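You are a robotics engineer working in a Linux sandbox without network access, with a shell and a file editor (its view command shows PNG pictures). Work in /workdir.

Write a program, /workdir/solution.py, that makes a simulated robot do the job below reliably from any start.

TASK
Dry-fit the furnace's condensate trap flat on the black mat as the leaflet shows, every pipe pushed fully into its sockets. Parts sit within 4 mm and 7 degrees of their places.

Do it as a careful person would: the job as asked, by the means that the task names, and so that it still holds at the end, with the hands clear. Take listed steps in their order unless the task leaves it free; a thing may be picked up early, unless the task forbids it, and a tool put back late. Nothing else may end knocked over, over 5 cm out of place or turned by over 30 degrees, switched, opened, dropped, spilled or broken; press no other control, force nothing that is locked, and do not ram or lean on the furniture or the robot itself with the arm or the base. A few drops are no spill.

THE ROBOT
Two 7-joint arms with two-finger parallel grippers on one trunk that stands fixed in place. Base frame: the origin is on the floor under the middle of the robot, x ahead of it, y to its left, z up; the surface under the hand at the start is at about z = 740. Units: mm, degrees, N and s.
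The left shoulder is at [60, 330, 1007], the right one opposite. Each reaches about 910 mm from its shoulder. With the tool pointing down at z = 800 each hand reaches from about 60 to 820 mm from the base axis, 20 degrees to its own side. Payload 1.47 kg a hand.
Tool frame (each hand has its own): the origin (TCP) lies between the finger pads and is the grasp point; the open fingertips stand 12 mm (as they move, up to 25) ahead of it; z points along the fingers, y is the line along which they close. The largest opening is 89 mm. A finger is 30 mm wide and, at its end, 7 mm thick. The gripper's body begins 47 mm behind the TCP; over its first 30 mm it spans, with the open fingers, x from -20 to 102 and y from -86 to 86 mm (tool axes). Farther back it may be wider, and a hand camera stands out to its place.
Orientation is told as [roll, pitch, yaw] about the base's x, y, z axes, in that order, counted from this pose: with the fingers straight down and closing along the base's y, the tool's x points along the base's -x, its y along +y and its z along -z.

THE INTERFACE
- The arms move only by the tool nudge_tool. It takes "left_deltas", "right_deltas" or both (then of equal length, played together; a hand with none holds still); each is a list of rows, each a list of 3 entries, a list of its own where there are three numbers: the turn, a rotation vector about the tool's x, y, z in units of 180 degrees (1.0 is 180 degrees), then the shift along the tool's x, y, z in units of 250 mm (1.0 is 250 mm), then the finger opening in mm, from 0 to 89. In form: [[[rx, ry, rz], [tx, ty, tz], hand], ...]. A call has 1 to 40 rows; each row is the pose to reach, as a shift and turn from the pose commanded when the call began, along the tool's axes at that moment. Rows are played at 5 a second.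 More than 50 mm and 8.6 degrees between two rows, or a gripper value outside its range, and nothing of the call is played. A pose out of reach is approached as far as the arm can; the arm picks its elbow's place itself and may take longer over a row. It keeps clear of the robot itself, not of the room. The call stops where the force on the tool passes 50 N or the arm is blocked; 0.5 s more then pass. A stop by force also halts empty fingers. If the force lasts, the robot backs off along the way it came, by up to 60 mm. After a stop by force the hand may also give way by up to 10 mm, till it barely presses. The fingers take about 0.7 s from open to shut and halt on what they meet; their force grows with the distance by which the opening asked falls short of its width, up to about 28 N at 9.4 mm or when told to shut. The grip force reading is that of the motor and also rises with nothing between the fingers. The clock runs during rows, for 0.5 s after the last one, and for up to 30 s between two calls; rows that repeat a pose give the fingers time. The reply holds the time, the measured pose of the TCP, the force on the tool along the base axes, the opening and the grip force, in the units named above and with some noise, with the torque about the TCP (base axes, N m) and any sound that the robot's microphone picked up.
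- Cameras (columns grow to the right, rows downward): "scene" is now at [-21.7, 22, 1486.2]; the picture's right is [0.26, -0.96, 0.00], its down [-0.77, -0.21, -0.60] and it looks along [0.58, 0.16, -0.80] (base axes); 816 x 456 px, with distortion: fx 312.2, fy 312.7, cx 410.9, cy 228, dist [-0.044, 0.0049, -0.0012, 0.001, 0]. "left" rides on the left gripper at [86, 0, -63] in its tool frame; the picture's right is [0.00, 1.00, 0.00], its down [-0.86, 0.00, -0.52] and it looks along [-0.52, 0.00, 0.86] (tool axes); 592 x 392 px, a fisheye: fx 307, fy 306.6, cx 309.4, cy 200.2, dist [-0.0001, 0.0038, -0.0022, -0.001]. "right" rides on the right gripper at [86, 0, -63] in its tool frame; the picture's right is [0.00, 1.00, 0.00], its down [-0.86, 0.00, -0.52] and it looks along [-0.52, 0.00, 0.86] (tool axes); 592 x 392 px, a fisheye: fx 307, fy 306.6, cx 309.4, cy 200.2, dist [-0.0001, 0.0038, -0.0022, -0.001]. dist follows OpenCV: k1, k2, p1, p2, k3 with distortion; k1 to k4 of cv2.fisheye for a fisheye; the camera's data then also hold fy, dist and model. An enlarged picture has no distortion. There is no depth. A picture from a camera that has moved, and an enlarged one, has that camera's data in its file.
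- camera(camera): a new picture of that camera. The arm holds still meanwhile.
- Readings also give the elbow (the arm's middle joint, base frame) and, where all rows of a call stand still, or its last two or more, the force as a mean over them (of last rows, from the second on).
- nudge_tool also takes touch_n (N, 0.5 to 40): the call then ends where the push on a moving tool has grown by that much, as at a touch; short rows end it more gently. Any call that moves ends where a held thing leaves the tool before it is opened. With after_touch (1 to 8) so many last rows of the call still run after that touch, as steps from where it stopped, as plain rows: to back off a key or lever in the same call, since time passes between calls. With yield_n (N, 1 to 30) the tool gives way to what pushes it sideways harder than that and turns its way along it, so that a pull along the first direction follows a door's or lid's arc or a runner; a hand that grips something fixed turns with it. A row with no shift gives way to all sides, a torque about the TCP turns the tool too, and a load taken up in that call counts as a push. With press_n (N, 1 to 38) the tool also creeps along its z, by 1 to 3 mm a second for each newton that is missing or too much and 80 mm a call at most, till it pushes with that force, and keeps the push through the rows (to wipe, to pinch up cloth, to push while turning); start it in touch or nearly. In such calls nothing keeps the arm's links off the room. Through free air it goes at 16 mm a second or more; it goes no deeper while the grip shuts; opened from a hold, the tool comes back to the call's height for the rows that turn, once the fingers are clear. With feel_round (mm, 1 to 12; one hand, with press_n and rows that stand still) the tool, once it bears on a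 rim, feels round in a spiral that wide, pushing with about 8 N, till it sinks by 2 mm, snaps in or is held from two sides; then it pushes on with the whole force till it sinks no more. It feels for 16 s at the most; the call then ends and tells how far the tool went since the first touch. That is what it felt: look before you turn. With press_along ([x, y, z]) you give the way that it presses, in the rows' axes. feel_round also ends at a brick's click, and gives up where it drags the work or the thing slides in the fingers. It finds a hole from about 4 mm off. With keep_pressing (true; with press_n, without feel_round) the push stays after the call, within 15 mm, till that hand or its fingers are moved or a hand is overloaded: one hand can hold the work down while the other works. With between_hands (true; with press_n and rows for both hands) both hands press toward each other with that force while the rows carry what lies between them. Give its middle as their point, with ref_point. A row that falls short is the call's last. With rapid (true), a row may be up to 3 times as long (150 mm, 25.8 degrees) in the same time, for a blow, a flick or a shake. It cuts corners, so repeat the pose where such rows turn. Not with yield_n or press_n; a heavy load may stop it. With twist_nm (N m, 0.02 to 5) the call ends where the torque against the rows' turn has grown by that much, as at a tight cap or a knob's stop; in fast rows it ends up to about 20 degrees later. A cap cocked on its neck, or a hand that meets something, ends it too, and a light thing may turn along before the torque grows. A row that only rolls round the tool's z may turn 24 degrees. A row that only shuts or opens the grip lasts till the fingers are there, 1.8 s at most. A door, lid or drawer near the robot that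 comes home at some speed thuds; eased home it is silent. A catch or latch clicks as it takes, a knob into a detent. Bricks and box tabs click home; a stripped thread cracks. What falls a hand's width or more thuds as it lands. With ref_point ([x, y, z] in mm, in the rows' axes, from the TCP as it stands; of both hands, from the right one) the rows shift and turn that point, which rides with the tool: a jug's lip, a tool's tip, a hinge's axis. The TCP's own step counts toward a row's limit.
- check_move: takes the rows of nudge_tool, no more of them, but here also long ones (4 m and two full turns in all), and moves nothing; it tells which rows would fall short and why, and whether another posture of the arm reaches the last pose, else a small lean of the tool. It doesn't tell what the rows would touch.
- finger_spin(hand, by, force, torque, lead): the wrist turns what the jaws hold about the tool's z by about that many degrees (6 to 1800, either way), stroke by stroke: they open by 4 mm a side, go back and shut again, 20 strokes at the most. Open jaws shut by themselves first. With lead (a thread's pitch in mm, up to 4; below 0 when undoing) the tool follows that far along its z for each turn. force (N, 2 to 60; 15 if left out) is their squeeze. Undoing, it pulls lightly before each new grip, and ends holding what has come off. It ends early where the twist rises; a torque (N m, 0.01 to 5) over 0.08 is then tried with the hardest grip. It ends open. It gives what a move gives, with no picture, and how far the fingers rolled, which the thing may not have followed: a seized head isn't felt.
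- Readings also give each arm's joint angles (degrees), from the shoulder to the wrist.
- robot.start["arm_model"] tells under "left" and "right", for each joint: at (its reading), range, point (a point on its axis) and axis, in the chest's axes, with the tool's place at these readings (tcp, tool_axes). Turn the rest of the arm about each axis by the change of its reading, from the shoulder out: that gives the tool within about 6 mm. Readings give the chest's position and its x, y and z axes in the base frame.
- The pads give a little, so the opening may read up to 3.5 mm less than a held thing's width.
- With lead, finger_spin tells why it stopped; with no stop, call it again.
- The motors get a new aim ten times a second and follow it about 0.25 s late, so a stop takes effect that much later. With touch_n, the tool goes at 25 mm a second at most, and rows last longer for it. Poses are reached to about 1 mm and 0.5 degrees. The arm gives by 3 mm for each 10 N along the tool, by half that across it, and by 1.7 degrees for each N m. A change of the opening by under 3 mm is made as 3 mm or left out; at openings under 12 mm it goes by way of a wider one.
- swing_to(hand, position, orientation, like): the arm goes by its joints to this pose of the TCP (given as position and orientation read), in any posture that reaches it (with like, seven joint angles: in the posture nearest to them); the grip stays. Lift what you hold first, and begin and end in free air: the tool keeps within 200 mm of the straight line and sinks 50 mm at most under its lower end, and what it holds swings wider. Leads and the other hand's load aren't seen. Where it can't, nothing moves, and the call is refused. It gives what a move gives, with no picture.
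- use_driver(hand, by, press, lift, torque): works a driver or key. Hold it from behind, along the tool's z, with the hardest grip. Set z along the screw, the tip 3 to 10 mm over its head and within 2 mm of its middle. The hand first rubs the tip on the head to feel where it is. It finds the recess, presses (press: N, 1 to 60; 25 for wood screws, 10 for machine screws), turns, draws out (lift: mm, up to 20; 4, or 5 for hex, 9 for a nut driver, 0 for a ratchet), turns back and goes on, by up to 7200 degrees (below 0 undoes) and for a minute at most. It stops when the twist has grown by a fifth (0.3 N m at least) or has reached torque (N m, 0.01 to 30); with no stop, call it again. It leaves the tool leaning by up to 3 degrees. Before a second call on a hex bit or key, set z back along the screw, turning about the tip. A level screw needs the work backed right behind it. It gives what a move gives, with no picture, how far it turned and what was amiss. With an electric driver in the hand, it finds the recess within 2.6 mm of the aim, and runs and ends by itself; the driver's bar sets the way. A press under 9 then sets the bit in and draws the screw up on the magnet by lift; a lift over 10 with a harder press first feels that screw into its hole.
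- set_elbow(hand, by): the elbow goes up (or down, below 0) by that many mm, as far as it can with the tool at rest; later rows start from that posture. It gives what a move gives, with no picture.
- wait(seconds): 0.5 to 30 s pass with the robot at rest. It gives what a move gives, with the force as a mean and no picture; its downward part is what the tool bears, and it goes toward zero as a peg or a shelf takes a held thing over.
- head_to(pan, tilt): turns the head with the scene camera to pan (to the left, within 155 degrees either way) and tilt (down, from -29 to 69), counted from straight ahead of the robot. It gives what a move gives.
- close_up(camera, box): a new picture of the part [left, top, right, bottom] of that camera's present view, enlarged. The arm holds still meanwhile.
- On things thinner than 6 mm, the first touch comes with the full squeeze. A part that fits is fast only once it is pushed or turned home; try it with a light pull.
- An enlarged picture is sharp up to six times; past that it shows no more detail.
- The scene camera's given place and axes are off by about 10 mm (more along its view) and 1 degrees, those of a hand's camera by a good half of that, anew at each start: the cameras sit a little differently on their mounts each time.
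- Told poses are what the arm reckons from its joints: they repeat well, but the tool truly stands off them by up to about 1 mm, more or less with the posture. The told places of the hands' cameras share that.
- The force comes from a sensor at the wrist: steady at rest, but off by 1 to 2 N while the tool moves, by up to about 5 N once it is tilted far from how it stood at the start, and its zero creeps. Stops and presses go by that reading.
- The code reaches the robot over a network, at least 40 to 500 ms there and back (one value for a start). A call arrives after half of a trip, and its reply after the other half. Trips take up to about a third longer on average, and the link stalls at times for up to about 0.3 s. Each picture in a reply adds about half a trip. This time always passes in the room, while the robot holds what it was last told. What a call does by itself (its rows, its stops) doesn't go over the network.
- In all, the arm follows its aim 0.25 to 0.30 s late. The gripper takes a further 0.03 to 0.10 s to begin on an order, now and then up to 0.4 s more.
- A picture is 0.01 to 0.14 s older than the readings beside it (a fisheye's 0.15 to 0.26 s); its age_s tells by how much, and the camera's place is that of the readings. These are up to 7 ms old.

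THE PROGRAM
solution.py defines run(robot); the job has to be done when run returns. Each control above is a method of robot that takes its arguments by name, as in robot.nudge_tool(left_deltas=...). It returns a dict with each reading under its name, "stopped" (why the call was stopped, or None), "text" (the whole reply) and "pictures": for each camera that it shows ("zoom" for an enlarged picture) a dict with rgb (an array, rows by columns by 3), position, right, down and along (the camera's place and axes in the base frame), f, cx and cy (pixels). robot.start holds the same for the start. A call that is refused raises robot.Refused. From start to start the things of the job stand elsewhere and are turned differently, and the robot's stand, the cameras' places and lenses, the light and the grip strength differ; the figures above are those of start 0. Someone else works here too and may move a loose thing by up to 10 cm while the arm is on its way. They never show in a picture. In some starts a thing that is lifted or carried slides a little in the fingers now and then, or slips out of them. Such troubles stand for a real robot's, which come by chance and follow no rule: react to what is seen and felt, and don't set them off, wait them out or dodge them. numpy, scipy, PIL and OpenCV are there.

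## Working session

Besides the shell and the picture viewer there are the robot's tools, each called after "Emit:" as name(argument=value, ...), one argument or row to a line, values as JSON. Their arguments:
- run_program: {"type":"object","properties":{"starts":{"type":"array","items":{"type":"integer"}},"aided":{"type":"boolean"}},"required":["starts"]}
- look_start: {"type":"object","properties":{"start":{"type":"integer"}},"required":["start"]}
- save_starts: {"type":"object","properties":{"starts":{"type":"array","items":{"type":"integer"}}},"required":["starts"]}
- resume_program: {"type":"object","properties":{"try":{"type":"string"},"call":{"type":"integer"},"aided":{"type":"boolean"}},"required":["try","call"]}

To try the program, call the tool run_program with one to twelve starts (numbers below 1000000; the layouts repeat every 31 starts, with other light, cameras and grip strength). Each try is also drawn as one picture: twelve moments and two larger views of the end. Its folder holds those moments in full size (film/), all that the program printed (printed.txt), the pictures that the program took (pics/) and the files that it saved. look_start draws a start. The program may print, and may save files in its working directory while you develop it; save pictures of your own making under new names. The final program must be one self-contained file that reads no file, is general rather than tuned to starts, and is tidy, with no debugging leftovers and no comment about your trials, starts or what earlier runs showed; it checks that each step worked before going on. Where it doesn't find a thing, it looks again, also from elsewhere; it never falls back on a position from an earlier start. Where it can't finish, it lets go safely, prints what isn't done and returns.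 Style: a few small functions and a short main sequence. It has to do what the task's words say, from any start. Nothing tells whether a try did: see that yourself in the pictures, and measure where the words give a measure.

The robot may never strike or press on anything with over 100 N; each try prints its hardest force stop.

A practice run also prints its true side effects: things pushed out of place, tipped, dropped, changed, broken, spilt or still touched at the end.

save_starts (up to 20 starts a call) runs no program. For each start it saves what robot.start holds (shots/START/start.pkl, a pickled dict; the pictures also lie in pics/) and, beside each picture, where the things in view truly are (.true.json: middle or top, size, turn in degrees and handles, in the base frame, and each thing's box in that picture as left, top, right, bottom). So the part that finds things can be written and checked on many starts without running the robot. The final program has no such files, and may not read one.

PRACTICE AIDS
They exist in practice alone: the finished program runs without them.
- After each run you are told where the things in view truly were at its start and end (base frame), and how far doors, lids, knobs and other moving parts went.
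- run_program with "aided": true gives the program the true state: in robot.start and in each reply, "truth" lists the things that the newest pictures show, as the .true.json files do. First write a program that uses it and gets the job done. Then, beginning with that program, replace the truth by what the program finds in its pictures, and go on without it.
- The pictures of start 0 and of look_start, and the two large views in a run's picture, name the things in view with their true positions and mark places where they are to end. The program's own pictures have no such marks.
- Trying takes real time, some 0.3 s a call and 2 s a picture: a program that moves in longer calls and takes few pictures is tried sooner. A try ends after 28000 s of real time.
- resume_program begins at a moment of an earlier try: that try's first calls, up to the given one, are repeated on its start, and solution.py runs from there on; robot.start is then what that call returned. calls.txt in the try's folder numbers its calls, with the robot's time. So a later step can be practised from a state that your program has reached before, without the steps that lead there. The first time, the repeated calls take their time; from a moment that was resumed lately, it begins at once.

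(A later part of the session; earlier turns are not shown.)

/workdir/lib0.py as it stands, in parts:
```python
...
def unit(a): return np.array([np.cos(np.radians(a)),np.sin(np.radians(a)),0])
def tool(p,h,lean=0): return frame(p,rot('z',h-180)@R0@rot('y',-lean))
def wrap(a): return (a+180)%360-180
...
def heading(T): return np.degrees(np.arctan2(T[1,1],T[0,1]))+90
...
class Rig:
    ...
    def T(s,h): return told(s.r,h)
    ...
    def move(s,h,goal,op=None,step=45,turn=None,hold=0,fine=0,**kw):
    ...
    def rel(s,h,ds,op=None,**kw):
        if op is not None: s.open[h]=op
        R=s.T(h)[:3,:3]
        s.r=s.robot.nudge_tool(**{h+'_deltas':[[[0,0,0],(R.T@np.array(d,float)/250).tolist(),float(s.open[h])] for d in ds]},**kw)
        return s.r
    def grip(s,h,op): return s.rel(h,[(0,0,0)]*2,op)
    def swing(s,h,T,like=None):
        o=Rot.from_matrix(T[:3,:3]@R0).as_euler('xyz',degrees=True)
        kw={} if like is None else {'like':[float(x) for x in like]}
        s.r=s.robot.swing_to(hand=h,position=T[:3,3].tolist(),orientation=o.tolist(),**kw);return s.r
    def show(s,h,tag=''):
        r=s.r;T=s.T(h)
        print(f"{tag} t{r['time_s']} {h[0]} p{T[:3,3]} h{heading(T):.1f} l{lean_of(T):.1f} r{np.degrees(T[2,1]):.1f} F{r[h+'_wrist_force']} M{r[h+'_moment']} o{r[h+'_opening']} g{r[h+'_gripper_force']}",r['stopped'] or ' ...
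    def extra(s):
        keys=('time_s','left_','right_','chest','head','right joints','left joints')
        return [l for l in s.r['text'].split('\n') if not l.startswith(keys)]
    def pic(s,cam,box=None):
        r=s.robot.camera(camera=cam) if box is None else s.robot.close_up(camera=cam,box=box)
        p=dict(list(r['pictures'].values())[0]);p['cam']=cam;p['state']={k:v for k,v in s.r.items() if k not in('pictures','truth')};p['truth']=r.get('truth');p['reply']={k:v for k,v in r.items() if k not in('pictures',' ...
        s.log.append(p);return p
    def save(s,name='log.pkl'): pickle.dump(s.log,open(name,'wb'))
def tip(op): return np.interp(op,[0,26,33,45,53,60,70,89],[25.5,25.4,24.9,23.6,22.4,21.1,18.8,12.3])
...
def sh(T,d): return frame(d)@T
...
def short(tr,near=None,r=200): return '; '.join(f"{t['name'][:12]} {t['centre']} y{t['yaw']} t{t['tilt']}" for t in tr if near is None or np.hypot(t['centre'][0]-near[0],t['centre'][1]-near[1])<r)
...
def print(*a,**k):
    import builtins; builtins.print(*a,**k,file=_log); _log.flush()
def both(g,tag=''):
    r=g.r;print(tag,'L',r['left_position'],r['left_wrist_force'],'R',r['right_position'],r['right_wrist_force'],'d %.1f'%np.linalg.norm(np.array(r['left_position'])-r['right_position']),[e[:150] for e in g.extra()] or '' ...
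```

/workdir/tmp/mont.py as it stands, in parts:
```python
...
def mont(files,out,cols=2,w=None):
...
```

```bash
cd /workdir; d=$(ls -d runs/* | tail -1); cut -c1-330 $d/log.txt
```

```text
0 L [380.8, 42.2, 773.5] [-2.7, 9.5, 0.4] R [380.6, -82.6, 769.1] [2.4, -6.6, 1.8] d 124.9 
1 L [380.9, 41.7, 773.5] [-3.0, 12.0, 1.4] R [380.6, -83.3, 769.0] [2.5, -8.2, 2.2] d 125.1 
2 L [381.0, 41.0, 773.5] [-3.0, 13.9, 1.6] R [380.8, -83.9, 769.2] [2.4, -9.6, 2.2] d 125.0 
3 L [381.2, 40.3, 773.6] [-3.1, 15.7, 2.0] R [380.7, -84.5, 769.1] [2.6, -11.1, 2.4] d 124.9 
grey trap te [391.0, -47.0, 757.0] y0.0 t0; long drain p [381.0, 35.0, 756.0] y0.0 t90
4 L [381.4, 39.3, 773.4] [-3.0, 18.0, 3.0] R [380.9, -85.6, 769.0] [3.2, -13.4, 1.8] d 125.0 
5 L [381.5, 38.5, 773.3] [-3.5, 20.3, 4.2] R [380.8, -86.5, 769.1] [2.9, -15.4, 2.3] d 125.1 
6 L [381.4, 37.6, 773.6] [-3.6, 22.9, 4.5] R [380.5, -87.3, 769.1] [3.1, -16.7, 2.1] d 125.0 
7 L [381.6, 36.8, 773.4] [-3.6, 24.7, 4.8] R [380.9, -88.1, 769.1] [3.1, -18.3, 2.1] d 125.0 
grey trap te [391.0, -50.0, 757.0] y0.0 t0; long drain p [382.0, 32.0, 756.0] y0.0 t90
8 L [381.7, 35.6, 773.5] [-3.7, 27.4, 5.7] R [380.8, -88.9, 769.0] [2.9, -20.3, 2.7] d 124.6 
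9 L [382.0, 34.9, 773.4] [-3.5, 29.3, 6.4] R [380.8, -89.8, 769.0] [3.2, -21.8, 3.1] d 124.8 
10 L [381.9, 34.2, 773.5] [-3.7, 31.0, 7.2] R [380.8, -90.3, 769.0] [3.0, -22.8, 3.4] d 124.6 
11 L [382.0, 33.6, 773.5] [-3.6, 32.8, 7.9] R [380.9, -90.5, 769.1] [3.1, -23.6, 3.9] d 124.2 
grey trap te [391.0, -53.0, 757.0] y0.0 t0; long drain p [382.0, 29.0, 756.0] y0.0 t90
12 L [381.9, 32.5, 773.2] [-3.6, 34.5, 8.5] R [380.8, -91.4, 769.1] [3.3, -25.1, 4.6] d 124.0 
13 L [381.8, 31.5, 772.9] [-2.9, 35.6, 7.3] R [380.8, -91.7, 769.5] [3.0, -26.4, 4.7] d 123.3 
14 L [381.8, 30.4, 772.4] [-3.0, 36.5, 7.8] R [380.9, -92.2, 769.5] [2.7, -27.2, 5.1] d 122.6 
15 L [381.8, 28.8, 772.2] [-3.1, 36.3, 7.5] R [381.1, -92.9, 769.2] [2.8, -28.4, 5.5] d 121.7 
grey trap te [391.0, -55.0, 757.0] y0.0 t0; long drain p [382.0, 27.0, 756.0] y0.0 t91
16 L [381.7, 26.0, 771.8] [-3.0, 34.6, 5.5] R [381.1, -93.4, 769.2] [2.7, -29.1, 5.8] d 119.4 
17 L [381.7, 24.8, 771.9] [-2.9, 37.0, 5.9] R [381.0, -93.9, 769.1] [3.0, -30.0, 5.4] d 118.7 
18 L [382.2, 22.3, 771.6] [-3.8, 36.4, 5.6] R [381.1, -94.1, 769.0] [2.9, -30.1, 5.3] d 116.4 
19 L [381.7, 21.2, 771.3] [-2.9, 37.0, 5.5] R [381.1, -94.3, 769.0] [3.0, -30.6, 5.6] d 115.5 
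grey trap te [391.0, -57.0, 757.0] y0.0 t0; long drain p [382.0, 25.0, 756.0] y0.0 t90
20 L [381.8, 18.8, 771.3] [-2.3, 36.1, 4.2] R [381.3, -94.4, 769.0] [3.0, -30.7, 5.9] d 113.2 
21 L [382.0, 16.9, 770.9] [-2.7, 36.2, 4.8] R [381.4, -94.4, 769.0] [3.2, -30.2, 5.5] d 111.3 
grey trap te [391.0, -57.0, 757.0] y0.0 t0; long drain p [382.0, 25.0, 756.0] y0.0 t90
0 L [381.8, 16.9, 770.8] [-1.7, 28.7, 1.9] R [381.3, -94.4, 769.0] [3.2, -30.4, 5.3] d 111.3 
1 L [381.1, 18.6, 770.9] [-2.5, 24.6, 0.9] R [380.6, -92.8, 769.0] [2.7, -26.8, 4.9] d 111.4 
2 L [381.1, 20.7, 770.8] [-2.2, 21.2, -0.5] R [380.2, -90.5, 768.8] [2.1, -23.4, 5.2] d 111.2 
3 L [380.9, 23.3, 770.7] [-2.1, 17.6, -2.2] R [380.2, -88.0, 768.7] [2.2, -18.2, 3.6] d 111.3 
grey trap te [390.0, -51.0, 757.0] y0.0 t0; long drain p [381.0, 31.0, 756.0] y0.0 t91
4 L [380.3, 25.2, 770.9] [-1.6, 14.5, -2.4] R [379.9, -86.2, 769.0] [2.1, -14.7, 2.8] d 111.4 
5 L [380.0, 27.5, 771.1] [-1.3, 11.1, -2.9] R [379.5, -83.8, 769.1] [1.5, -10.4, 2.3] d 111.3 
6 L [380.1, 29.3, 771.3] [-1.7, 8.3, -2.4] R [379.7, -82.5, 769.4] [2.0, -7.5, 1.6] d 111.8 
7 L [380.0, 31.5, 772.1] [-2.0, 4.2, -2.5] R [380.0, -80.4, 770.0] [1.8, -3.8, 1.6] d 111.9 
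grey trap te [390.0, -43.0, 758.0] y0.0 t1; long drain p [380.0, 39.0, 757.0] y0.0 t91
8 L [380.0, 33.2, 772.6] [-1.6, 2.0, -3.2] R [380.0, -78.9, 770.6] [1.5, -1.5, 2.0] d 112.1 
9 L [379.8, 35.5, 772.8] [-1.3, -2.8, -3.2] R [380.2, -76.5, 770.7] [1.3, 3.6, 2.4] d 112.0 
10 L [379.8, 37.6, 773.4] [-1.1, -6.2, -3.4] R [380.1, -74.7, 771.0] [1.3, 7.0, 2.5] d 112.3 
11 L [379.8, 39.4, 773.6] [-1.3, -9.6, -3.2] R [380.2, -73.0, 771.5] [1.7, 10.1, 2.3] d 112.4 
grey trap te [390.0, -36.0, 760.0] y0.0 t1; long drain p [380.0, 47.0, 759.0] y0.0 t91
12 L [379.9, 42.3, 774.4] [-1.3, -12.8, -3.7] R [379.9, -71.2, 772.2] [1.3, 13.4, 2.4] d 113.5 
13 L [380.9, 52.5, 773.9] [-0.2, 0.2, -0.5] R [379.7, -78.0, 769.2] [0.3, 1.0, -0.6] d 130.6 
14 L [380.8, 56.8, 774.0] [-0.2, 0.0, -0.5] R [380.2, -78.0, 769.5] [0.3, 0.9, -0.5] d 134.9 
15 L [380.1, 60.6, 773.8] [-0.2, 0.1, -0.5] R [380.2, -78.0, 769.5] [0.4, 0.9, -0.6] d 138.7 
grey trap te [390.0, -41.0, 758.0] y0.0 t1; long drain p [380.0, 68.0, 759.0] y0.0 t92
```

```bash
cd /workdir; cat > exp.py <<'E'
def run(robot):
    g=Rig(robot); G=(380,0)
    F=lambda: np.array(g.r['left_wrist_force'])
    d=lambda: g.T('left')[1,3]-g.T('right')[1,3]
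    home=g.T('left').copy(); both(g,'home')
    def pull():
        mx=0
        for k in range(14):
            g.rel('left',[(0,1.5,0),(0,3,0),(0,3,0)]);mx=min(mx,F()[1])
            if d()>d0+6: break
        return mx
    for f in (2,5,8,12,16,22):
        g.rel('left',[(0,-k,0) for k in range(2,30,2)],touch_n=2);d0=d();both(g,'touch')
        while F()[1]<f: g.rel('left',[(0,-1,0),(0,-2,0),(0,-2,0)])
        both(g,f'push {f}');d0=d()
        print('   pull',pull(),d()-d0)
    g.move('left',home,fine=1)
    for dx,dz in ((2,0),(3,0),(4,0),(-3,0),(0,2),(0,3),(0,-2)):
        g.move('left',sh(home,(dx,0,dz-1)),fine=1);both(g,f'off {dx} {dz}')
        g.rel('left',[(0,-k,0) for k in range(2,44,2)],touch_n=8);both(g,'     end')
        pull_=g.rel('left',[(0,k,0) for k in range(4,50,4)])
    print(short(g.pic('left')['truth'],G,90))
    g.save()
E
cat lib0.py exp.py > solution.py; grep -n "" runs/005_start2/calls.txt | sed -n 22,30p
```

```text
22:22 39.9 s nudge_tool
23:23 41.1 s nudge_tool
24:24 42.4 s nudge_tool
25:25 42.6 s camera
26:26 43.1 s camera
27:27 43.5 s close_up
28:28 43.9 s close_up
29:29 45.6 s nudge_tool
30:30 47.0 s nudge_tool
```

Emit:
resume_program(
  try="005_start2",
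  call=28,
  aided=true,
)

```text
start 2: the program ran to its end; ended at 238 s after 114 calls; force stops 0; side effects: ct tee is still touched; ct drop is still touched; picture: runs/007_start2/film.png
truly, at the start (base frame, mm): grey trap tee middle [514.0, -33.0, 757.0], turned -14.0 degrees; long drain pipe middle [459.0, 397.0, 753.0], turned -84.0 degrees; trap elbow middle [474.0, -154.0, 757.0], turned -118.0 degrees; short drain pipe middle [608.0, 244.0, 753.0], turned -105.0 degrees; trap elbow middle [606.0, -473.0, 757.0], turned 42.0 degrees; medium drain pipe middle [442.0, 347.0, 753.0], turned -87.0 degrees; white trap tee middle [606.0, -161.0, 757.0], turned -180.0 degrees; medium drain pipe middle [510.0, 154.0, 753.0], turned -104.0 degrees; short drain pipe middle [503.0, 238.0, 753.0], turned -99.0 degrees; hose barb middle [583.0, -387.0, 757.0], turned -56.0 degrees; short drain pipe middle [670.0, 354.0, 753.0], turned -98.0 degrees; cleanout cap middle [589.0, -308.0, 757.0], turned -104.0 degrees; short drain pipe middle [749.0, 222.0, 753.0], turned 7.0 degrees; threaded adapter middle [516.0, -255.0, 757.0], turned -94.0 degrees
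truly, at the end (base frame, mm): grey trap tee middle [393.0, -59.0, 757.0], turned -1.0 degrees; long drain pipe middle [380.0, 90.0, 754.0], turned 0.0 degrees; trap elbow middle [474.0, -154.0, 757.0], turned -118.0 degrees; short drain pipe middle [608.0, 244.0, 753.0], turned -105.0 degrees; medium drain pipe middle [442.0, 347.0, 753.0], turned -87.0 degrees; white trap tee middle [606.0, -161.0, 757.0], turned -180.0 degrees; medium drain pipe middle [510.0, 154.0, 753.0], turned -104.0 degrees; short drain pipe middle [670.0, 354.0, 753.0], turned -98.0 degrees; cleanout cap middle [589.0, -308.0, 757.0], turned -104.0 degrees; short drain pipe middle [749.0, 222.0, 753.0], turned 7.0 degrees
```

```bash
cd /workdir; d=$(ls -d runs/* | tail -1); cut -c1-200 $d/log.txt
```

```text
home L [380.6, 70.6, 774.8] [-0.3, 0.0, -0.3] R [379.8, -78.2, 769.5] [0.3, 0.7, -0.5] d 148.9 ['3.27 times; it has an f, cx and cy of its own']
touch L [379.9, 55.9, 773.8] [-1.1, -0.4, -0.8] R [379.9, -78.0, 770.0] [0.9, 1.0, 0.1] d 134.0 ["stopped in row 10 (left hand): the force on the tool changed by as much as was asked; the commanded po
push 2 L [380.4, 45.4, 774.0] [-1.1, 3.3, -1.2] R [380.4, -79.4, 770.1] [1.2, -2.5, 0.4] d 124.9 
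   pull -0.5 6.099999999999994
touch L [379.8, 46.4, 774.2] [-0.6, 0.6, -0.8] R [379.9, -78.5, 769.7] [0.6, 0.2, -0.1] d 125.0 ["stopped in row 6 (left hand): the force on the tool changed by as much as was asked; the commanded pos
push 5 L [380.5, 43.5, 773.7] [-1.1, 5.8, -1.0] R [380.5, -81.4, 769.5] [1.1, -4.7, 0.1] d 125.0 
   pull -0.3 8.900000000000006
touch L [380.3, 45.7, 774.4] [-0.8, 0.8, -1.4] R [380.2, -79.5, 770.0] [0.6, 0.3, 0.7] d 125.3 ["stopped in row 7 (left hand): the force on the tool changed by as much as was asked; the commanded pose
push 8 L [380.7, 41.7, 773.7] [-1.0, 8.4, -0.6] R [380.7, -83.3, 769.3] [1.0, -6.9, 0.2] d 125.1 
   pull -0.6 7.400000000000006
touch L [380.1, 45.1, 773.9] [-0.4, 0.9, -1.7] R [380.2, -80.0, 769.8] [0.3, 0.3, 0.5] d 125.2 ["stopped in row 6 (left hand): the force on the tool changed by as much as was asked; the commanded pose
push 12 L [381.1, 39.2, 773.8] [-1.4, 13.1, 0.9] R [380.9, -85.3, 769.2] [0.8, -10.5, 1.0] d 124.6 
   pull -0.7 7.199999999999989
touch L [380.2, 44.7, 774.7] [-0.5, 0.4, -1.5] R [380.3, -80.3, 769.9] [0.6, 0.3, 0.5] d 125.1 ["stopped in row 6 (left hand): the force on the tool changed by as much as was asked; the commanded pose
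push 16 L [381.3, 37.1, 773.7] [-1.1, 17.0, 1.3] R [381.0, -87.7, 769.3] [0.7, -14.3, 1.0] d 124.9 
   pull -0.4 7.800000000000011
touch L [380.4, 47.7, 774.9] [0.1, -0.1, -1.1] R [380.6, -80.7, 770.3] [0.0, 1.0, 0.2] d 128.5 ["stopped in row 5 (left hand): the force on the tool changed by as much as was asked; the commanded pose
push 22 L [381.2, 34.3, 773.8] [-0.9, 22.9, 2.5] R [381.0, -90.4, 769.0] [0.3, -19.0, 1.9] d 124.8 
   pull -0.3 7.999999999999986
off 2 0 L [382.5, 71.3, 773.3] [-0.5, -0.1, -0.3] R [380.5, -80.4, 770.1] [0.3, 0.9, -0.7] d 151.7 
     end L [381.8, 40.6, 773.4] [-1.2, 0.6, -0.5] R [380.8, -84.0, 769.0] [0.9, 0.4, 0.2] d 124.7 ["stopped in row 19 (left hand): the force on the tool changed by as much as was asked; the commanded 
off 3 0 L [383.8, 70.8, 773.3] [-0.2, 0.2, -0.4] R [380.9, -84.1, 769.0] [0.3, 1.0, -0.1] d 155.0 
     end L [382.8, 39.9, 773.0] [-1.3, 0.7, -0.6] R [381.2, -84.5, 769.0] [1.7, 0.2, -0.3] d 124.5 ["stopped in row 17 (left hand): the force on the tool changed by as much as was asked; the commanded
off 4 0 L [385.3, 70.5, 774.3] [0.0, 0.2, -0.6] R [381.2, -84.4, 769.0] [0.2, 0.7, -0.3] d 155.0 
     end L [385.6, 55.7, 774.0] [-0.1, 1.1, -0.3] R [381.6, -87.8, 768.9] [-0.1, -0.3, 0.1] d 143.6 ["stopped in row 11 (left hand): the force on the tool changed by as much as was asked; the commande
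off -3 0 L [377.8, 70.8, 773.8] [-0.1, 0.3, -0.3] R [381.6, -87.6, 768.9] [0.3, 1.0, -0.4] d 158.5 
     end L [378.0, 54.2, 773.3] [-0.1, 0.2, -0.5] R [381.8, -89.8, 769.1] [-0.3, -0.1, 1.9] d 144.1 ["stopped in row 12 (left hand): the force on the tool changed by as much as was asked; the commande
off 0 2 L [380.5, 70.3, 775.6] [-0.3, 0.2, -0.4] R [381.9, -89.5, 769.1] [0.3, 1.2, -0.3] d 159.9 
     end L [380.9, 51.8, 775.5] [0.0, 0.5, -0.6] R [382.2, -92.1, 769.1] [0.5, -0.1, 0.3] d 144.0 ["stopped in row 13 (left hand): the force on the tool changed by as much as was asked; the commanded 
off 0 3 L [380.9, 70.8, 777.3] [-0.2, 0.5, -0.6] R [382.1, -92.1, 769.1] [0.4, 0.7, -0.1] d 163.1 
     end L [380.9, 49.2, 776.7] [0.1, 0.8, -0.4] R [382.4, -94.7, 768.9] [0.4, 0.1, -0.4] d 144.1 ["stopped in row 14 (left hand): the force on the tool changed by as much as was asked; the commanded 
off 0 -2 L [380.0, 70.4, 771.5] [0.0, -0.1, -0.5] R [382.3, -94.5, 768.9] [0.5, 0.8, -0.2] d 164.9 
     end L [380.8, 47.2, 771.3] [0.0, 0.6, -0.6] R [382.2, -96.8, 769.0] [0.4, 0.6, -0.4] d 144.0 ["stopped in row 16 (left hand): the force on the tool changed by as much as was asked; the commanded 
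grey trap te [393.0, -59.0, 757.0] y-1.0 t0
```

```bash
cd /workdir; cat > exp.py <<'E'
def run(robot):
    g=Rig(robot); G=(380,0)
    F=lambda: np.array(g.r['left_wrist_force'])
    d=lambda: g.T('left')[1,3]-g.T('right')[1,3]
    def press(f,n=10):
        R=g.T('left')[:3,:3]
        g.rel('left',[(0,0,0)]*n,press_n=f,press_along=(R.T@[0,-1,0]).tolist())
    g.rel('left',[(0,-k,0) for k in range(2,24,2)])
    for f in (20,23,25,27,29,31,34,38):
        press(f,15);both(g,f'press {f}');d0=d();mx=0
        for k in range(24):
            g.rel('left',[(0,1.5,0),(0,3,0),(0,3,0)] if F()[1]<8 else [(0,3,0),(0,6,0),(0,6,0)]);mx=min(mx,F()[1])
            if d()>d0+3 or mx<-3: break
        print('   pull',mx,d()-d0)
        if mx<-3: break
    g.rel('left',[(0,-3,0)]*2);both(g,'relaxed')
    print(short(g.pic('left')['truth'],G,90))
    # lift both, let go with the right: does the joint carry the tee?
    g.grip('right',50);g.rel('right',[(0,-10,20),(0,-20,50),(0,-40,80)])
    print(short(g.pic('left')['truth'],G,90))
    g.rel('left',[(0,0,20),(0,0,40),(0,0,40)]);g.show('left');print(short(g.pic('left')['truth'],G,90))
    g.r=robot.wait(seconds=3);print(short(g.pic('right')['truth'],G,90))
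    g.save()
E
cat lib0.py exp.py > solution.py
```

```text
(no output)
```

Emit:
resume_program(
  try="005_start2",
  call=28,
  aided=true,
)

```text
start 2: the program ran to its end; ended at 154 s after 64 calls; force stops 0; side effects: ct drop is still touched; picture: runs/008_start2/film.png
truly, at the start (base frame, mm): grey trap tee middle [514.0, -33.0, 757.0], turned -14.0 degrees; long drain pipe middle [459.0, 397.0, 753.0], turned -84.0 degrees; trap elbow middle [474.0, -154.0, 757.0], turned -118.0 degrees; short drain pipe middle [608.0, 244.0, 753.0], turned -105.0 degrees; trap elbow middle [606.0, -473.0, 757.0], turned 42.0 degrees; medium drain pipe middle [442.0, 347.0, 753.0], turned -87.0 degrees; white trap tee middle [606.0, -161.0, 757.0], turned -180.0 degrees; medium drain pipe middle [510.0, 154.0, 753.0], turned -104.0 degrees; short drain pipe middle [503.0, 238.0, 753.0], turned -99.0 degrees; hose barb middle [583.0, -387.0, 757.0], turned -56.0 degrees; short drain pipe middle [670.0, 354.0, 753.0], turned -98.0 degrees; cleanout cap middle [589.0, -308.0, 757.0], turned -104.0 degrees; short drain pipe middle [749.0, 222.0, 753.0], turned 7.0 degrees; threaded adapter middle [516.0, -255.0, 757.0], turned -94.0 degrees
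truly, at the end (base frame, mm): grey trap tee middle [390.0, -39.0, 797.0], turned -1.0 degrees; long drain pipe middle [381.0, 44.0, 796.0], turned 0.0 degrees; trap elbow middle [474.0, -154.0, 757.0], turned -118.0 degrees; short drain pipe middle [608.0, 244.0, 753.0], turned -105.0 degrees; trap elbow middle [606.0, -473.0, 757.0], turned 42.0 degrees; medium drain pipe middle [442.0, 347.0, 753.0], turned -87.0 degrees; white trap tee middle [606.0, -161.0, 757.0], turned -180.0 degrees; medium drain pipe middle [510.0, 154.0, 753.0], turned -104.0 degrees; short drain pipe middle [503.0, 238.0, 753.0], turned -99.0 degrees; hose barb middle [583.0, -387.0, 757.0], turned -56.0 degrees; short drain pipe middle [670.0, 354.0, 753.0], turned -98.0 degrees; cleanout cap middle [589.0, -308.0, 757.0], turned -104.0 degrees; short drain pipe middle [749.0, 222.0, 753.0], turned 7.0 degrees; threaded adapter middle [516.0, -255.0, 757.0], turned -94.0 degrees
```

```bash
cd /workdir; d=$(ls -d runs/* | tail -1); cut -c1-300 $d/log.txt
```

```text
press 20 L [381.2, 38.0, 773.3] [-1.5, 20.2, 3.2] R [381.4, -86.6, 769.2] [2.1, -15.3, 1.7] d 124.7 
   pull -0.4 5.599999999999994
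press 23 L [381.4, 37.5, 773.5] [-2.8, 22.2, 4.4] R [381.3, -87.1, 769.2] [1.3, -16.6, 2.9] d 124.7 
   pull -0.2 3.700000000000017
press 25 L [381.9, 36.7, 773.4] [-2.9, 24.3, 6.4] R [381.4, -87.7, 769.1] [1.7, -17.4, 2.8] d 124.5 
   pull -0.4 4.799999999999983
press 27 L [381.8, 35.4, 773.2] [-3.3, 26.2, 7.9] R [381.2, -89.0, 768.9] [2.1, -19.5, 2.0] d 124.5 
   pull -0.3 5.799999999999983
press 29 L [381.9, 35.5, 773.3] [-2.5, 28.3, 8.2] R [381.7, -88.5, 769.2] [1.7, -20.0, 3.0] d 124.1 
   pull -0.1 5.300000000000011
press 31 L [382.1, 35.0, 773.0] [-3.5, 30.1, 9.5] R [381.3, -89.3, 768.9] [1.6, -21.1, 3.6] d 124.4 
   pull -0.1 5.700000000000003
press 34 L [382.3, 33.4, 772.3] [-2.9, 34.1, 9.5] R [381.6, -90.2, 769.0] [1.9, -23.0, 4.2] d 123.6 
   pull -5.5 0.9000000000000057
relaxed L [380.2, 47.7, 772.8] [-1.1, -2.6, -1.4] R [380.1, -77.0, 769.6] [1.1, 3.6, 0.2] d 124.7 
grey trap te [390.0, -39.0, 758.0] y0.0 t0; long drain p [380.0, 44.0, 756.0] y0.0 t92
grey trap te [390.0, -39.0, 757.0] y-1.0 t1; long drain p [380.0, 44.0, 756.0] y0.0 t92
 t149.3 l p[380.9  48.5 813. ] h90.1 l15.2 r0.0 F[-0.5, 0.3, -0.9] M[-0.02, -0.09, 0.01] o26.0 g27.6 
grey trap te [390.0, -39.0, 797.0] y-1.0 t1; long drain p [381.0, 44.0, 796.0] y0.0 t92
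grey trap te [390.0, -39.0, 797.0] y-1.0 t1; long drain p [381.0, 44.0, 796.0] y0.0 t92
```

```bash
cd /workdir
cat >> lib0.py <<'E'
SIDE={'left':1,'right':-1}
def azim(h,p): return np.degrees(np.arctan2(p[1]-330*SIDE[h],p[0]-60))
def go(g,h,T,**kw):
    C=g.T(h);a0=azim(h,C[:3,3]);a1=azim(h,T[:3,3])
    turn=wrap(heading(T)-a1)-wrap(heading(C)-a0)+a1-a0
    return g.move(h,T,turn=turn,**kw)
def cam_pose(c,hd,lean):
    T=tool((0,0,0),hd,lean);T[:3,3]=np.array(c,float)-T[:3,:3]@[86,0,-63];return T
E
cat > exp.py <<'E'
def run(robot):
    g=Rig(robot)
    for h,s in SIDE.items():
        g.swing(h,tool((380,s*420,1000),0),[-15,-15,0,115,0,80,0]);g.show(h);print(g.r[h+'_joint angles'])
    for h,s in SIDE.items():
        for c,hd,ln in (((580,400,1120),0,-22),((580,130,1120),0,-22),((520,230,1060),90,-10),((520,100,1060),-90,-10),((470,130,1040),-170,-5)):
            go(g,h,cam_pose((c[0],s*c[1],c[2]),s*hd,ln));g.show(h);print(g.r[h+'_joint angles'],g.extra())
            g.pic(h)['tag']='survey'
        tr={}
        for p in g.log:
            for t in p['truth']: tr[tuple(t['centre'])]=t
        todo=[t for t in tr.values() if t['name']!='leaflet' and t['centre'][1]*s>0 and t['centre'][0]<680 and ('short' not in t['name']) and 'medium' not in t['name']]
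        for t in todo[:4]:
            c=np.array(t['centre']);go(g,h,cam_pose(c+(0,0,200)+40*unit(s*90),s*90,0))
            g.pic(h)['tag']='look'
            if h=='right' or 'grey' in t['name']: g.pic(h,[239,25,379,165])['tag']='zoom '+t['name']
        go(g,h,tool((380,s*420,1000),0));print(g.r[h+'_joint angles'],g.extra())
    g.save()
E
cat lib0.py exp.py > solution.py
```

```text
(no output)
```

Emit:
run_program(
  starts=[0,1,3,5,9,12],
  aided=true,
)

```text
start 0: the program ran to its end; ended at 77 s after 40 calls; force stops 0; side effects: none; picture: runs/009_start0/film.png
truly, at the start (base frame, mm): grey trap tee middle [636.0, 286.0, 757.0], turned 149.0 degrees; long drain pipe middle [488.0, 540.0, 753.0], turned -74.0 degrees; trap elbow middle [432.0, -38.0, 757.0], turned -34.0 degrees; short drain pipe middle [546.0, 312.0, 753.0], turned -110.0 degrees; trap elbow middle [721.0, -213.0, 757.0], turned 0.0 degrees; medium drain pipe middle [445.0, 324.0, 753.0], turned -71.0 degrees; white trap tee middle [507.0, 176.0, 757.0], turned 109.0 degrees; medium drain pipe middle [408.0, 413.0, 753.0], turned -96.0 degrees; short drain pipe middle [590.0, 421.0, 753.0], turned -113.0 degrees; hose barb middle [406.0, -135.0, 757.0], turned -69.0 degrees; short drain pipe middle [620.0, 515.0, 753.0], turned -74.0 degrees; cleanout cap middle [753.0, -73.0, 757.0], turned -111.0 degrees; short drain pipe middle [717.0, 351.0, 753.0], turned -16.0 degrees; threaded adapter middle [546.0, -125.0, 757.0], turned -66.0 degrees
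truly, at the end (base frame, mm): grey trap tee middle [636.0, 286.0, 757.0], turned 149.0 degrees; long drain pipe middle [488.0, 540.0, 753.0], turned -74.0 degrees; trap elbow middle [432.0, -38.0, 757.0], turned -34.0 degrees; short drain pipe middle [546.0, 312.0, 753.0], turned -110.0 degrees; trap elbow middle [721.0, -213.0, 757.0], turned 0.0 degrees; medium drain pipe middle [445.0, 324.0, 753.0], turned -71.0 degrees; white trap tee middle [507.0, 176.0, 757.0], turned 109.0 degrees; medium drain pipe middle [408.0, 413.0, 753.0], turned -96.0 degrees; short drain pipe middle [590.0, 421.0, 753.0], turned -113.0 degrees; hose barb middle [406.0, -135.0, 757.0], turned -69.0 degrees; short drain pipe middle [620.0, 515.0, 753.0], turned -74.0 degrees; cleanout cap middle [753.0, -73.0, 757.0], turned -111.0 degrees; short drain pipe middle [717.0, 351.0, 753.0], turned -16.0 degrees; threaded adapter middle [546.0, -125.0, 757.0], turned -66.0 degrees

start 1: the program ran to its end; ended at 74 s after 40 calls; force stops 0; side effects: none; picture: runs/009_start1/film.png
truly, at the start (base frame, mm): grey trap tee middle [493.0, -104.0, 757.0], turned 136.0 degrees; long drain pipe middle [452.0, 472.0, 753.0], turned -73.0 degrees; trap elbow middle [455.0, 15.0, 757.0], turned 121.0 degrees; short drain pipe middle [524.0, 268.0, 753.0], turned -96.0 degrees; trap elbow middle [398.0, -343.0, 757.0], turned -157.0 degrees; medium drain pipe middle [480.0, 398.0, 753.0], turned -75.0 degrees; white trap tee middle [577.0, -451.0, 757.0], turned -130.0 degrees; medium drain pipe middle [430.0, 273.0, 753.0], turned -95.0 degrees; short drain pipe middle [619.0, 355.0, 753.0], turned -101.0 degrees; hose barb middle [518.0, -301.0, 757.0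], turned -85.0 degrees; short drain pipe middle [714.0, 435.0, 753.0], turned -56.0 degrees; cleanout cap middle [588.0, -232.0, 757.0], turned -70.0 degrees; short drain pipe middle [704.0, 235.0, 753.0], turned 12.0 degrees; threaded adapter middle [590.0, -321.0, 757.0], turned -60.0 degrees; leaflet middle [773.0, -31.0, 873.0], turned -89.0 degrees
truly, at the end (base frame, mm): grey trap tee middle [493.0, -104.0, 757.0], turned 136.0 degrees; long drain pipe middle [452.0, 472.0, 753.0], turned -73.0 degrees; trap elbow middle [455.0, 15.0, 757.0], turned 121.0 degrees; short drain pipe middle [524.0, 268.0, 753.0], turned -96.0 degrees; trap elbow middle [398.0, -343.0, 757.0], turned -157.0 degrees; medium drain pipe middle [480.0, 398.0, 753.0], turned -75.0 degrees; white trap tee middle [577.0, -451.0, 757.0], turned -130.0 degrees; medium drain pipe middle [430.0, 273.0, 753.0], turned -95.0 degrees; short drain pipe middle [619.0, 355.0, 753.0], turned -101.0 degrees; hose barb middle [518.0, -301.0, 757.0], turned -85.0 degrees; short drain pipe middle [714.0, 435.0, 753.0], turned -56.0 degrees; cleanout cap middle [588.0, -232.0, 757.0], turned -70.0 degrees; short drain pipe middle [704.0, 235.0, 753.0], turned 12.0 degrees; threaded adapter middle [590.0, -321.0, 757.0], turned -60.0 degrees

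start 3: the program ran to its end; ended at 74 s after 37 calls; force stops 0; side effects: none; picture: runs/009_start3/film.png
truly, at the start (base frame, mm): grey trap tee middle [735.0, 57.0, 757.0], turned -12.0 degrees; long drain pipe middle [598.0, 527.0, 753.0], turned -106.0 degrees; trap elbow middle [537.0, 133.0, 757.0], turned 16.0 degrees; short drain pipe middle [715.0, 355.0, 753.0], turned -111.0 degrees; trap elbow middle [649.0, -34.0, 757.0], turned -104.0 degrees; medium drain pipe middle [494.0, 402.0, 753.0], turned -64.0 degrees; white trap tee middle [618.0, -392.0, 757.0], turned -155.0 degrees; medium drain pipe middle [618.0, 286.0, 753.0], turned -64.0 degrees; short drain pipe middle [713.0, 422.0, 753.0], turned -92.0 degrees; hose barb middle [626.0, -191.0, 757.0], turned -70.0 degrees; short drain pipe middle [609.0, 424.0, 753.0], turned -109.0 degrees; cleanout cap middle [809.0, -64.0, 757.0], turned -125.0 degrees; short drain pipe middle [722.0, 277.0, 753.0], turned 18.0 degrees; threaded adapter middle [830.0, -201.0, 757.0], turned -77.0 degrees
truly, at the end (base frame, mm): grey trap tee middle [735.0, 57.0, 757.0], turned -12.0 degrees; long drain pipe middle [598.0, 527.0, 753.0], turned -106.0 degrees; trap elbow middle [537.0, 133.0, 757.0], turned 16.0 degrees; short drain pipe middle [715.0, 355.0, 753.0], turned -111.0 degrees; trap elbow middle [649.0, -34.0, 757.0], turned -104.0 degrees; medium drain pipe middle [494.0, 402.0, 753.0], turned -64.0 degrees; white trap tee middle [618.0, -392.0, 757.0], turned -155.0 degrees; medium drain pipe middle [618.0, 286.0, 753.0], turned -64.0 degrees; short drain pipe middle [713.0, 422.0, 753.0], turned -92.0 degrees; hose barb middle [626.0, -191.0, 757.0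], turned -70.0 degrees; short drain pipe middle [609.0, 424.0, 753.0], turned -109.0 degrees; cleanout cap middle [809.0, -64.0, 757.0], turned -125.0 degrees; short drain pipe middle [722.0, 277.0, 753.0], turned 18.0 degrees; threaded adapter middle [830.0, -201.0, 757.0], turned -77.0 degrees

start 5: the program ran to its end; ended at 80 s after 43 calls; force stops 0; side effects: none; picture: runs/009_start5/film.png
truly, at the start (base frame, mm): grey trap tee middle [662.0, 73.0, 757.0], turned -61.0 degrees; long drain pipe middle [377.0, 459.0, 753.0], turned -76.0 degrees; trap elbow middle [388.0, -36.0, 757.0], turned 102.0 degrees; short drain pipe middle [489.0, 176.0, 753.0], turned -68.0 degrees; trap elbow middle [405.0, -402.0, 757.0], turned -175.0 degrees; medium drain pipe middle [448.0, 360.0, 753.0], turned -98.0 degrees; white trap tee middle [522.0, 56.0, 757.0], turned 134.0 degrees; medium drain pipe middle [426.0, 281.0, 753.0], turned -108.0 degrees; short drain pipe middle [547.0, 258.0, 753.0], turned -74.0 degrees; hose barb middle [431.0, -202.0, 757.0], turned -76.0 degrees; short drain pipe middle [637.0, 423.0, 753.0], turned -111.0 degrees; cleanout cap middle [613.0, -175.0, 757.0], turned -55.0 degrees; short drain pipe middle [548.0, 349.0, 753.0], turned -26.0 degrees; threaded adapter middle [603.0, -327.0, 757.0], turned -94.0 degrees
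truly, at the end (base frame, mm): grey trap tee middle [662.0, 73.0, 757.0], turned -61.0 degrees; long drain pipe middle [377.0, 459.0, 753.0], turned -76.0 degrees; trap elbow middle [388.0, -36.0, 757.0], turned 102.0 degrees; short drain pipe middle [489.0, 176.0, 753.0], turned -68.0 degrees; trap elbow middle [405.0, -402.0, 757.0], turned -175.0 degrees; medium drain pipe middle [448.0, 360.0, 753.0], turned -98.0 degrees; white trap tee middle [522.0, 56.0, 757.0], turned 134.0 degrees; medium drain pipe middle [426.0, 281.0, 753.0], turned -108.0 degrees; short drain pipe middle [547.0, 258.0, 753.0], turned -74.0 degrees; hose barb middle [431.0, -202.0, 757.0], turned -76.0 degrees; short drain pipe middle [637.0, 423.0, 753.0], turned -111.0 degrees; cleanout cap middle [613.0, -175.0, 757.0], turned -55.0 degrees; short drain pipe middle [548.0, 349.0, 753.0], turned -26.0 degrees; threaded adapter middle [603.0, -327.0, 757.0], turned -94.0 degrees

start 9: the program ran to its end; ended at 62 s after 38 calls; force stops 0; side effects: none; picture: runs/009_start9/film.png
truly, at the start (base frame, mm): grey trap tee middle [587.0, 241.0, 757.0], turned -143.0 degrees; long drain pipe middle [657.0, 533.0, 753.0], turned -98.0 degrees; trap elbow middle [507.0, -124.0, 757.0], turned 114.0 degrees; short drain pipe middle [697.0, 281.0, 753.0], turned -110.0 degrees; trap elbow middle [596.0, -366.0, 757.0], turned 45.0 degrees; medium drain pipe middle [527.0, 403.0, 753.0], turned -98.0 degrees; white trap tee middle [689.0, 6.0, 757.0], turned 78.0 degrees; medium drain pipe middle [576.0, 329.0, 753.0], turned -82.0 degrees; short drain pipe middle [706.0, 344.0, 753.0], turned -65.0 degrees; hose barb middle [626.0, -233.0, 757.0], turned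 -121.0 degrees; short drain pipe middle [672.0, 412.0, 753.0], turned -82.0 degrees; cleanout cap middle [770.0, -162.0, 757.0], turned -113.0 degrees; short drain pipe middle [809.0, 345.0, 753.0], turned 34.0 degrees; threaded adapter middle [719.0, -297.0, 757.0], turned -109.0 degrees
truly, at the end (base frame, mm): grey trap tee middle [587.0, 241.0, 757.0], turned -143.0 degrees; long drain pipe middle [657.0, 533.0, 753.0], turned -98.0 degrees; trap elbow middle [507.0, -124.0, 757.0], turned 114.0 degrees; short drain pipe middle [697.0, 281.0, 753.0], turned -110.0 degrees; trap elbow middle [596.0, -366.0, 757.0], turned 45.0 degrees; medium drain pipe middle [527.0, 403.0, 753.0], turned -98.0 degrees; white trap tee middle [689.0, 6.0, 757.0], turned 78.0 degrees; medium drain pipe middle [576.0, 329.0, 753.0], turned -82.0 degrees; short drain pipe middle [706.0, 344.0, 753.0], turned -65.0 degrees; hose barb middle [626.0, -233.0, 757.0], turned -121.0 degrees; short drain pipe middle [672.0, 412.0, 753.0], turned -82.0 degrees; cleanout cap middle [770.0, -162.0, 757.0], turned -113.0 degrees; short drain pipe middle [809.0, 345.0, 753.0], turned 34.0 degrees; threaded adapter middle [719.0, -297.0, 757.0], turned -109.0 degrees

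start 12: the program ran to its end; ended at 64 s after 38 calls; force stops 0; side effects: none; picture: runs/009_start12/film.png
truly, at the start (base frame, mm): grey trap tee middle [683.0, 51.0, 757.0], turned -161.0 degrees; long drain pipe middle [533.0, 410.0, 753.0], turned -83.0 degrees; trap elbow middle [565.0, -458.0, 757.0], turned 111.0 degrees; short drain pipe middle [697.0, 253.0, 753.0], turned -107.0 degrees; trap elbow middle [726.0, -125.0, 757.0], turned 52.0 degrees; medium drain pipe middle [548.0, 350.0, 753.0], turned -92.0 degrees; white trap tee middle [591.0, -160.0, 757.0], turned 8.0 degrees; medium drain pipe middle [582.0, 288.0, 753.0], turned -87.0 degrees; short drain pipe middle [686.0, 312.0, 753.0], turned -88.0 degrees; hose barb middle [625.0, -369.0, 757.0], turned -116.0 degrees; short drain pipe middle [792.0, 422.0, 753.0], turned -64.0 degrees; cleanout cap middle [778.0, -260.0, 757.0], turned -115.0 degrees; short drain pipe middle [753.0, 339.0, 753.0], turned 7.0 degrees; threaded adapter middle [671.0, -267.0, 757.0], turned -67.0 degrees
truly, at the end (base frame, mm): grey trap tee middle [683.0, 51.0, 757.0], turned -161.0 degrees; long drain pipe middle [533.0, 410.0, 753.0], turned -83.0 degrees; trap elbow middle [565.0, -458.0, 757.0], turned 111.0 degrees; short drain pipe middle [697.0, 253.0, 753.0], turned -107.0 degrees; trap elbow middle [726.0, -125.0, 757.0], turned 52.0 degrees; medium drain pipe middle [548.0, 350.0, 753.0], turned -92.0 degrees; white trap tee middle [591.0, -160.0, 757.0], turned 8.0 degrees; medium drain pipe middle [582.0, 288.0, 753.0], turned -87.0 degrees; short drain pipe middle [686.0, 312.0, 753.0], turned -88.0 degrees; hose barb middle [625.0, -369.0, 757.0],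 turned -116.0 degrees; short drain pipe middle [792.0, 422.0, 753.0], turned -64.0 degrees; cleanout cap middle [778.0, -260.0, 757.0], turned -115.0 degrees; short drain pipe middle [753.0, 339.0, 753.0], turned 7.0 degrees; threaded adapter middle [671.0, -267.0, 757.0], turned -67.0 degrees
```

```bash
cd /workdir; ls runs; d=$(ls -d runs/* | tail -1); cut -c1-200 $d/log.txt | sed 's/ F\[.*//'
```

```text
002_start1
003_start0
004_start2
005_start2
006_start2
007_start2
008_start2
009_start0
009_start1
009_start12
009_start3
009_start5
009_start9
 t3.5 l p[ 379.9  420.1 1000.1] h0.3 l-0.1 r0.1
[-5.8, -28.6, -8.5, 138.0, -4.1, 70.3, -11.6]
 t6.8 r p[ 379.4 -419.9  999.7] h-0.3 l0.1 r-0.2
[-2.8, -28.8, -11.0, 138.0, -5.4, 70.5, -10.4]
 t8.2 l p[ 524.2  399.1 1029.4] h0.0 l-21.7 r-0.3
[-1.9, -17.1, -7.2, 131.4, 1.5, 44.1, -10.1] []
 t10.0 l p[ 523.2  129.8 1029.4] h-0.1 l-22.2 r0.0
[5.9, -9.8, 19.7, 123.6, -8.7, 45.9, 30.8] []
 t13.4 l p[519.8 157.1 983.4] h90.0 l-9.6 r0.2
[3.7, 6.8, 22.0, 106.1, -11.9, 71.9, 119.8] []
 t18.6 l p[520.8 173.6 983.1] h270.0 l-9.9 r0.2
[2.0, 0.8, 12.8, 114.3, 10.6, 63.0, -80.0] []
 t21.4 l p[548.3 143.8 969.4] h190.1 l-4.8 r0.2
[3.1, 14.0, 19.0, 99.0, -2.3, 71.9, -147.5] []
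[-0.6, -29.1, -12.6, 138.1, -6.6, 70.4, -9.7] []
 t35.1 r p[ 523.8 -400.6 1030.3] h0.1 l-22.0 r0.1
[1.1, -17.5, -10.2, 131.7, 0.4, 43.8, -9.5] []
 t37.1 r p[ 523.8 -128.6 1028.4] h-0.0 l-22.2 r0.3
[8.7, -9.3, 17.3, 123.4, -9.8, 46.0, 31.9] []
 t40.4 r p[ 519.7 -156.4  983.4] h269.9 l-9.9 r-0.1
[6.7, 7.0, 19.1, 105.8, -11.8, 72.2, 119.8] []
 t45.5 r p[ 520.1 -174.3  982.3] h90.2 l-10.1 r-0.2
[4.7, 0.7, 9.9, 114.6, 10.9, 62.8, -80.5] []
 t48.4 r p[ 548.7 -143.4  969.7] h170.1 l-4.9 r0.2
[5.3, 13.8, 16.2, 99.1, -1.2, 71.7, -148.5] []
[7.6, -30.2, -19.5, 137.9, -10.3, 70.9, -6.3] []
```

```bash
cd /workdir; python3 - <<'E'
import pickle,sys,cv2
sys.path.insert(0,'tmp');from mont import mont
L=pickle.load(open('runs/009_start3/log.pkl','rb'))
mont([p['rgb'][:,:,::-1] for p in L if p['tag']=='survey'][:9],'tmp/m.png',3,450)
Z=[]
for s in (5,1):
    L=pickle.load(open(f'runs/009_start{s}/log.pkl','rb'))
    Z+=[p for p in L if p['tag'].startswith('zoom')]
print([p['tag'] for p in Z])
mont([p['rgb'][:,:,::-1] for p in Z][:9],'tmp/m2.png',3,400)
E
```

```text
['zoom grey trap tee', 'zoom trap elbow', 'zoom trap elbow', 'zoom hose barb', 'zoom cleanout cap', 'zoom grey trap tee', 'zoom trap elbow', 'zoom white trap tee', 'zoom hose barb']
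```

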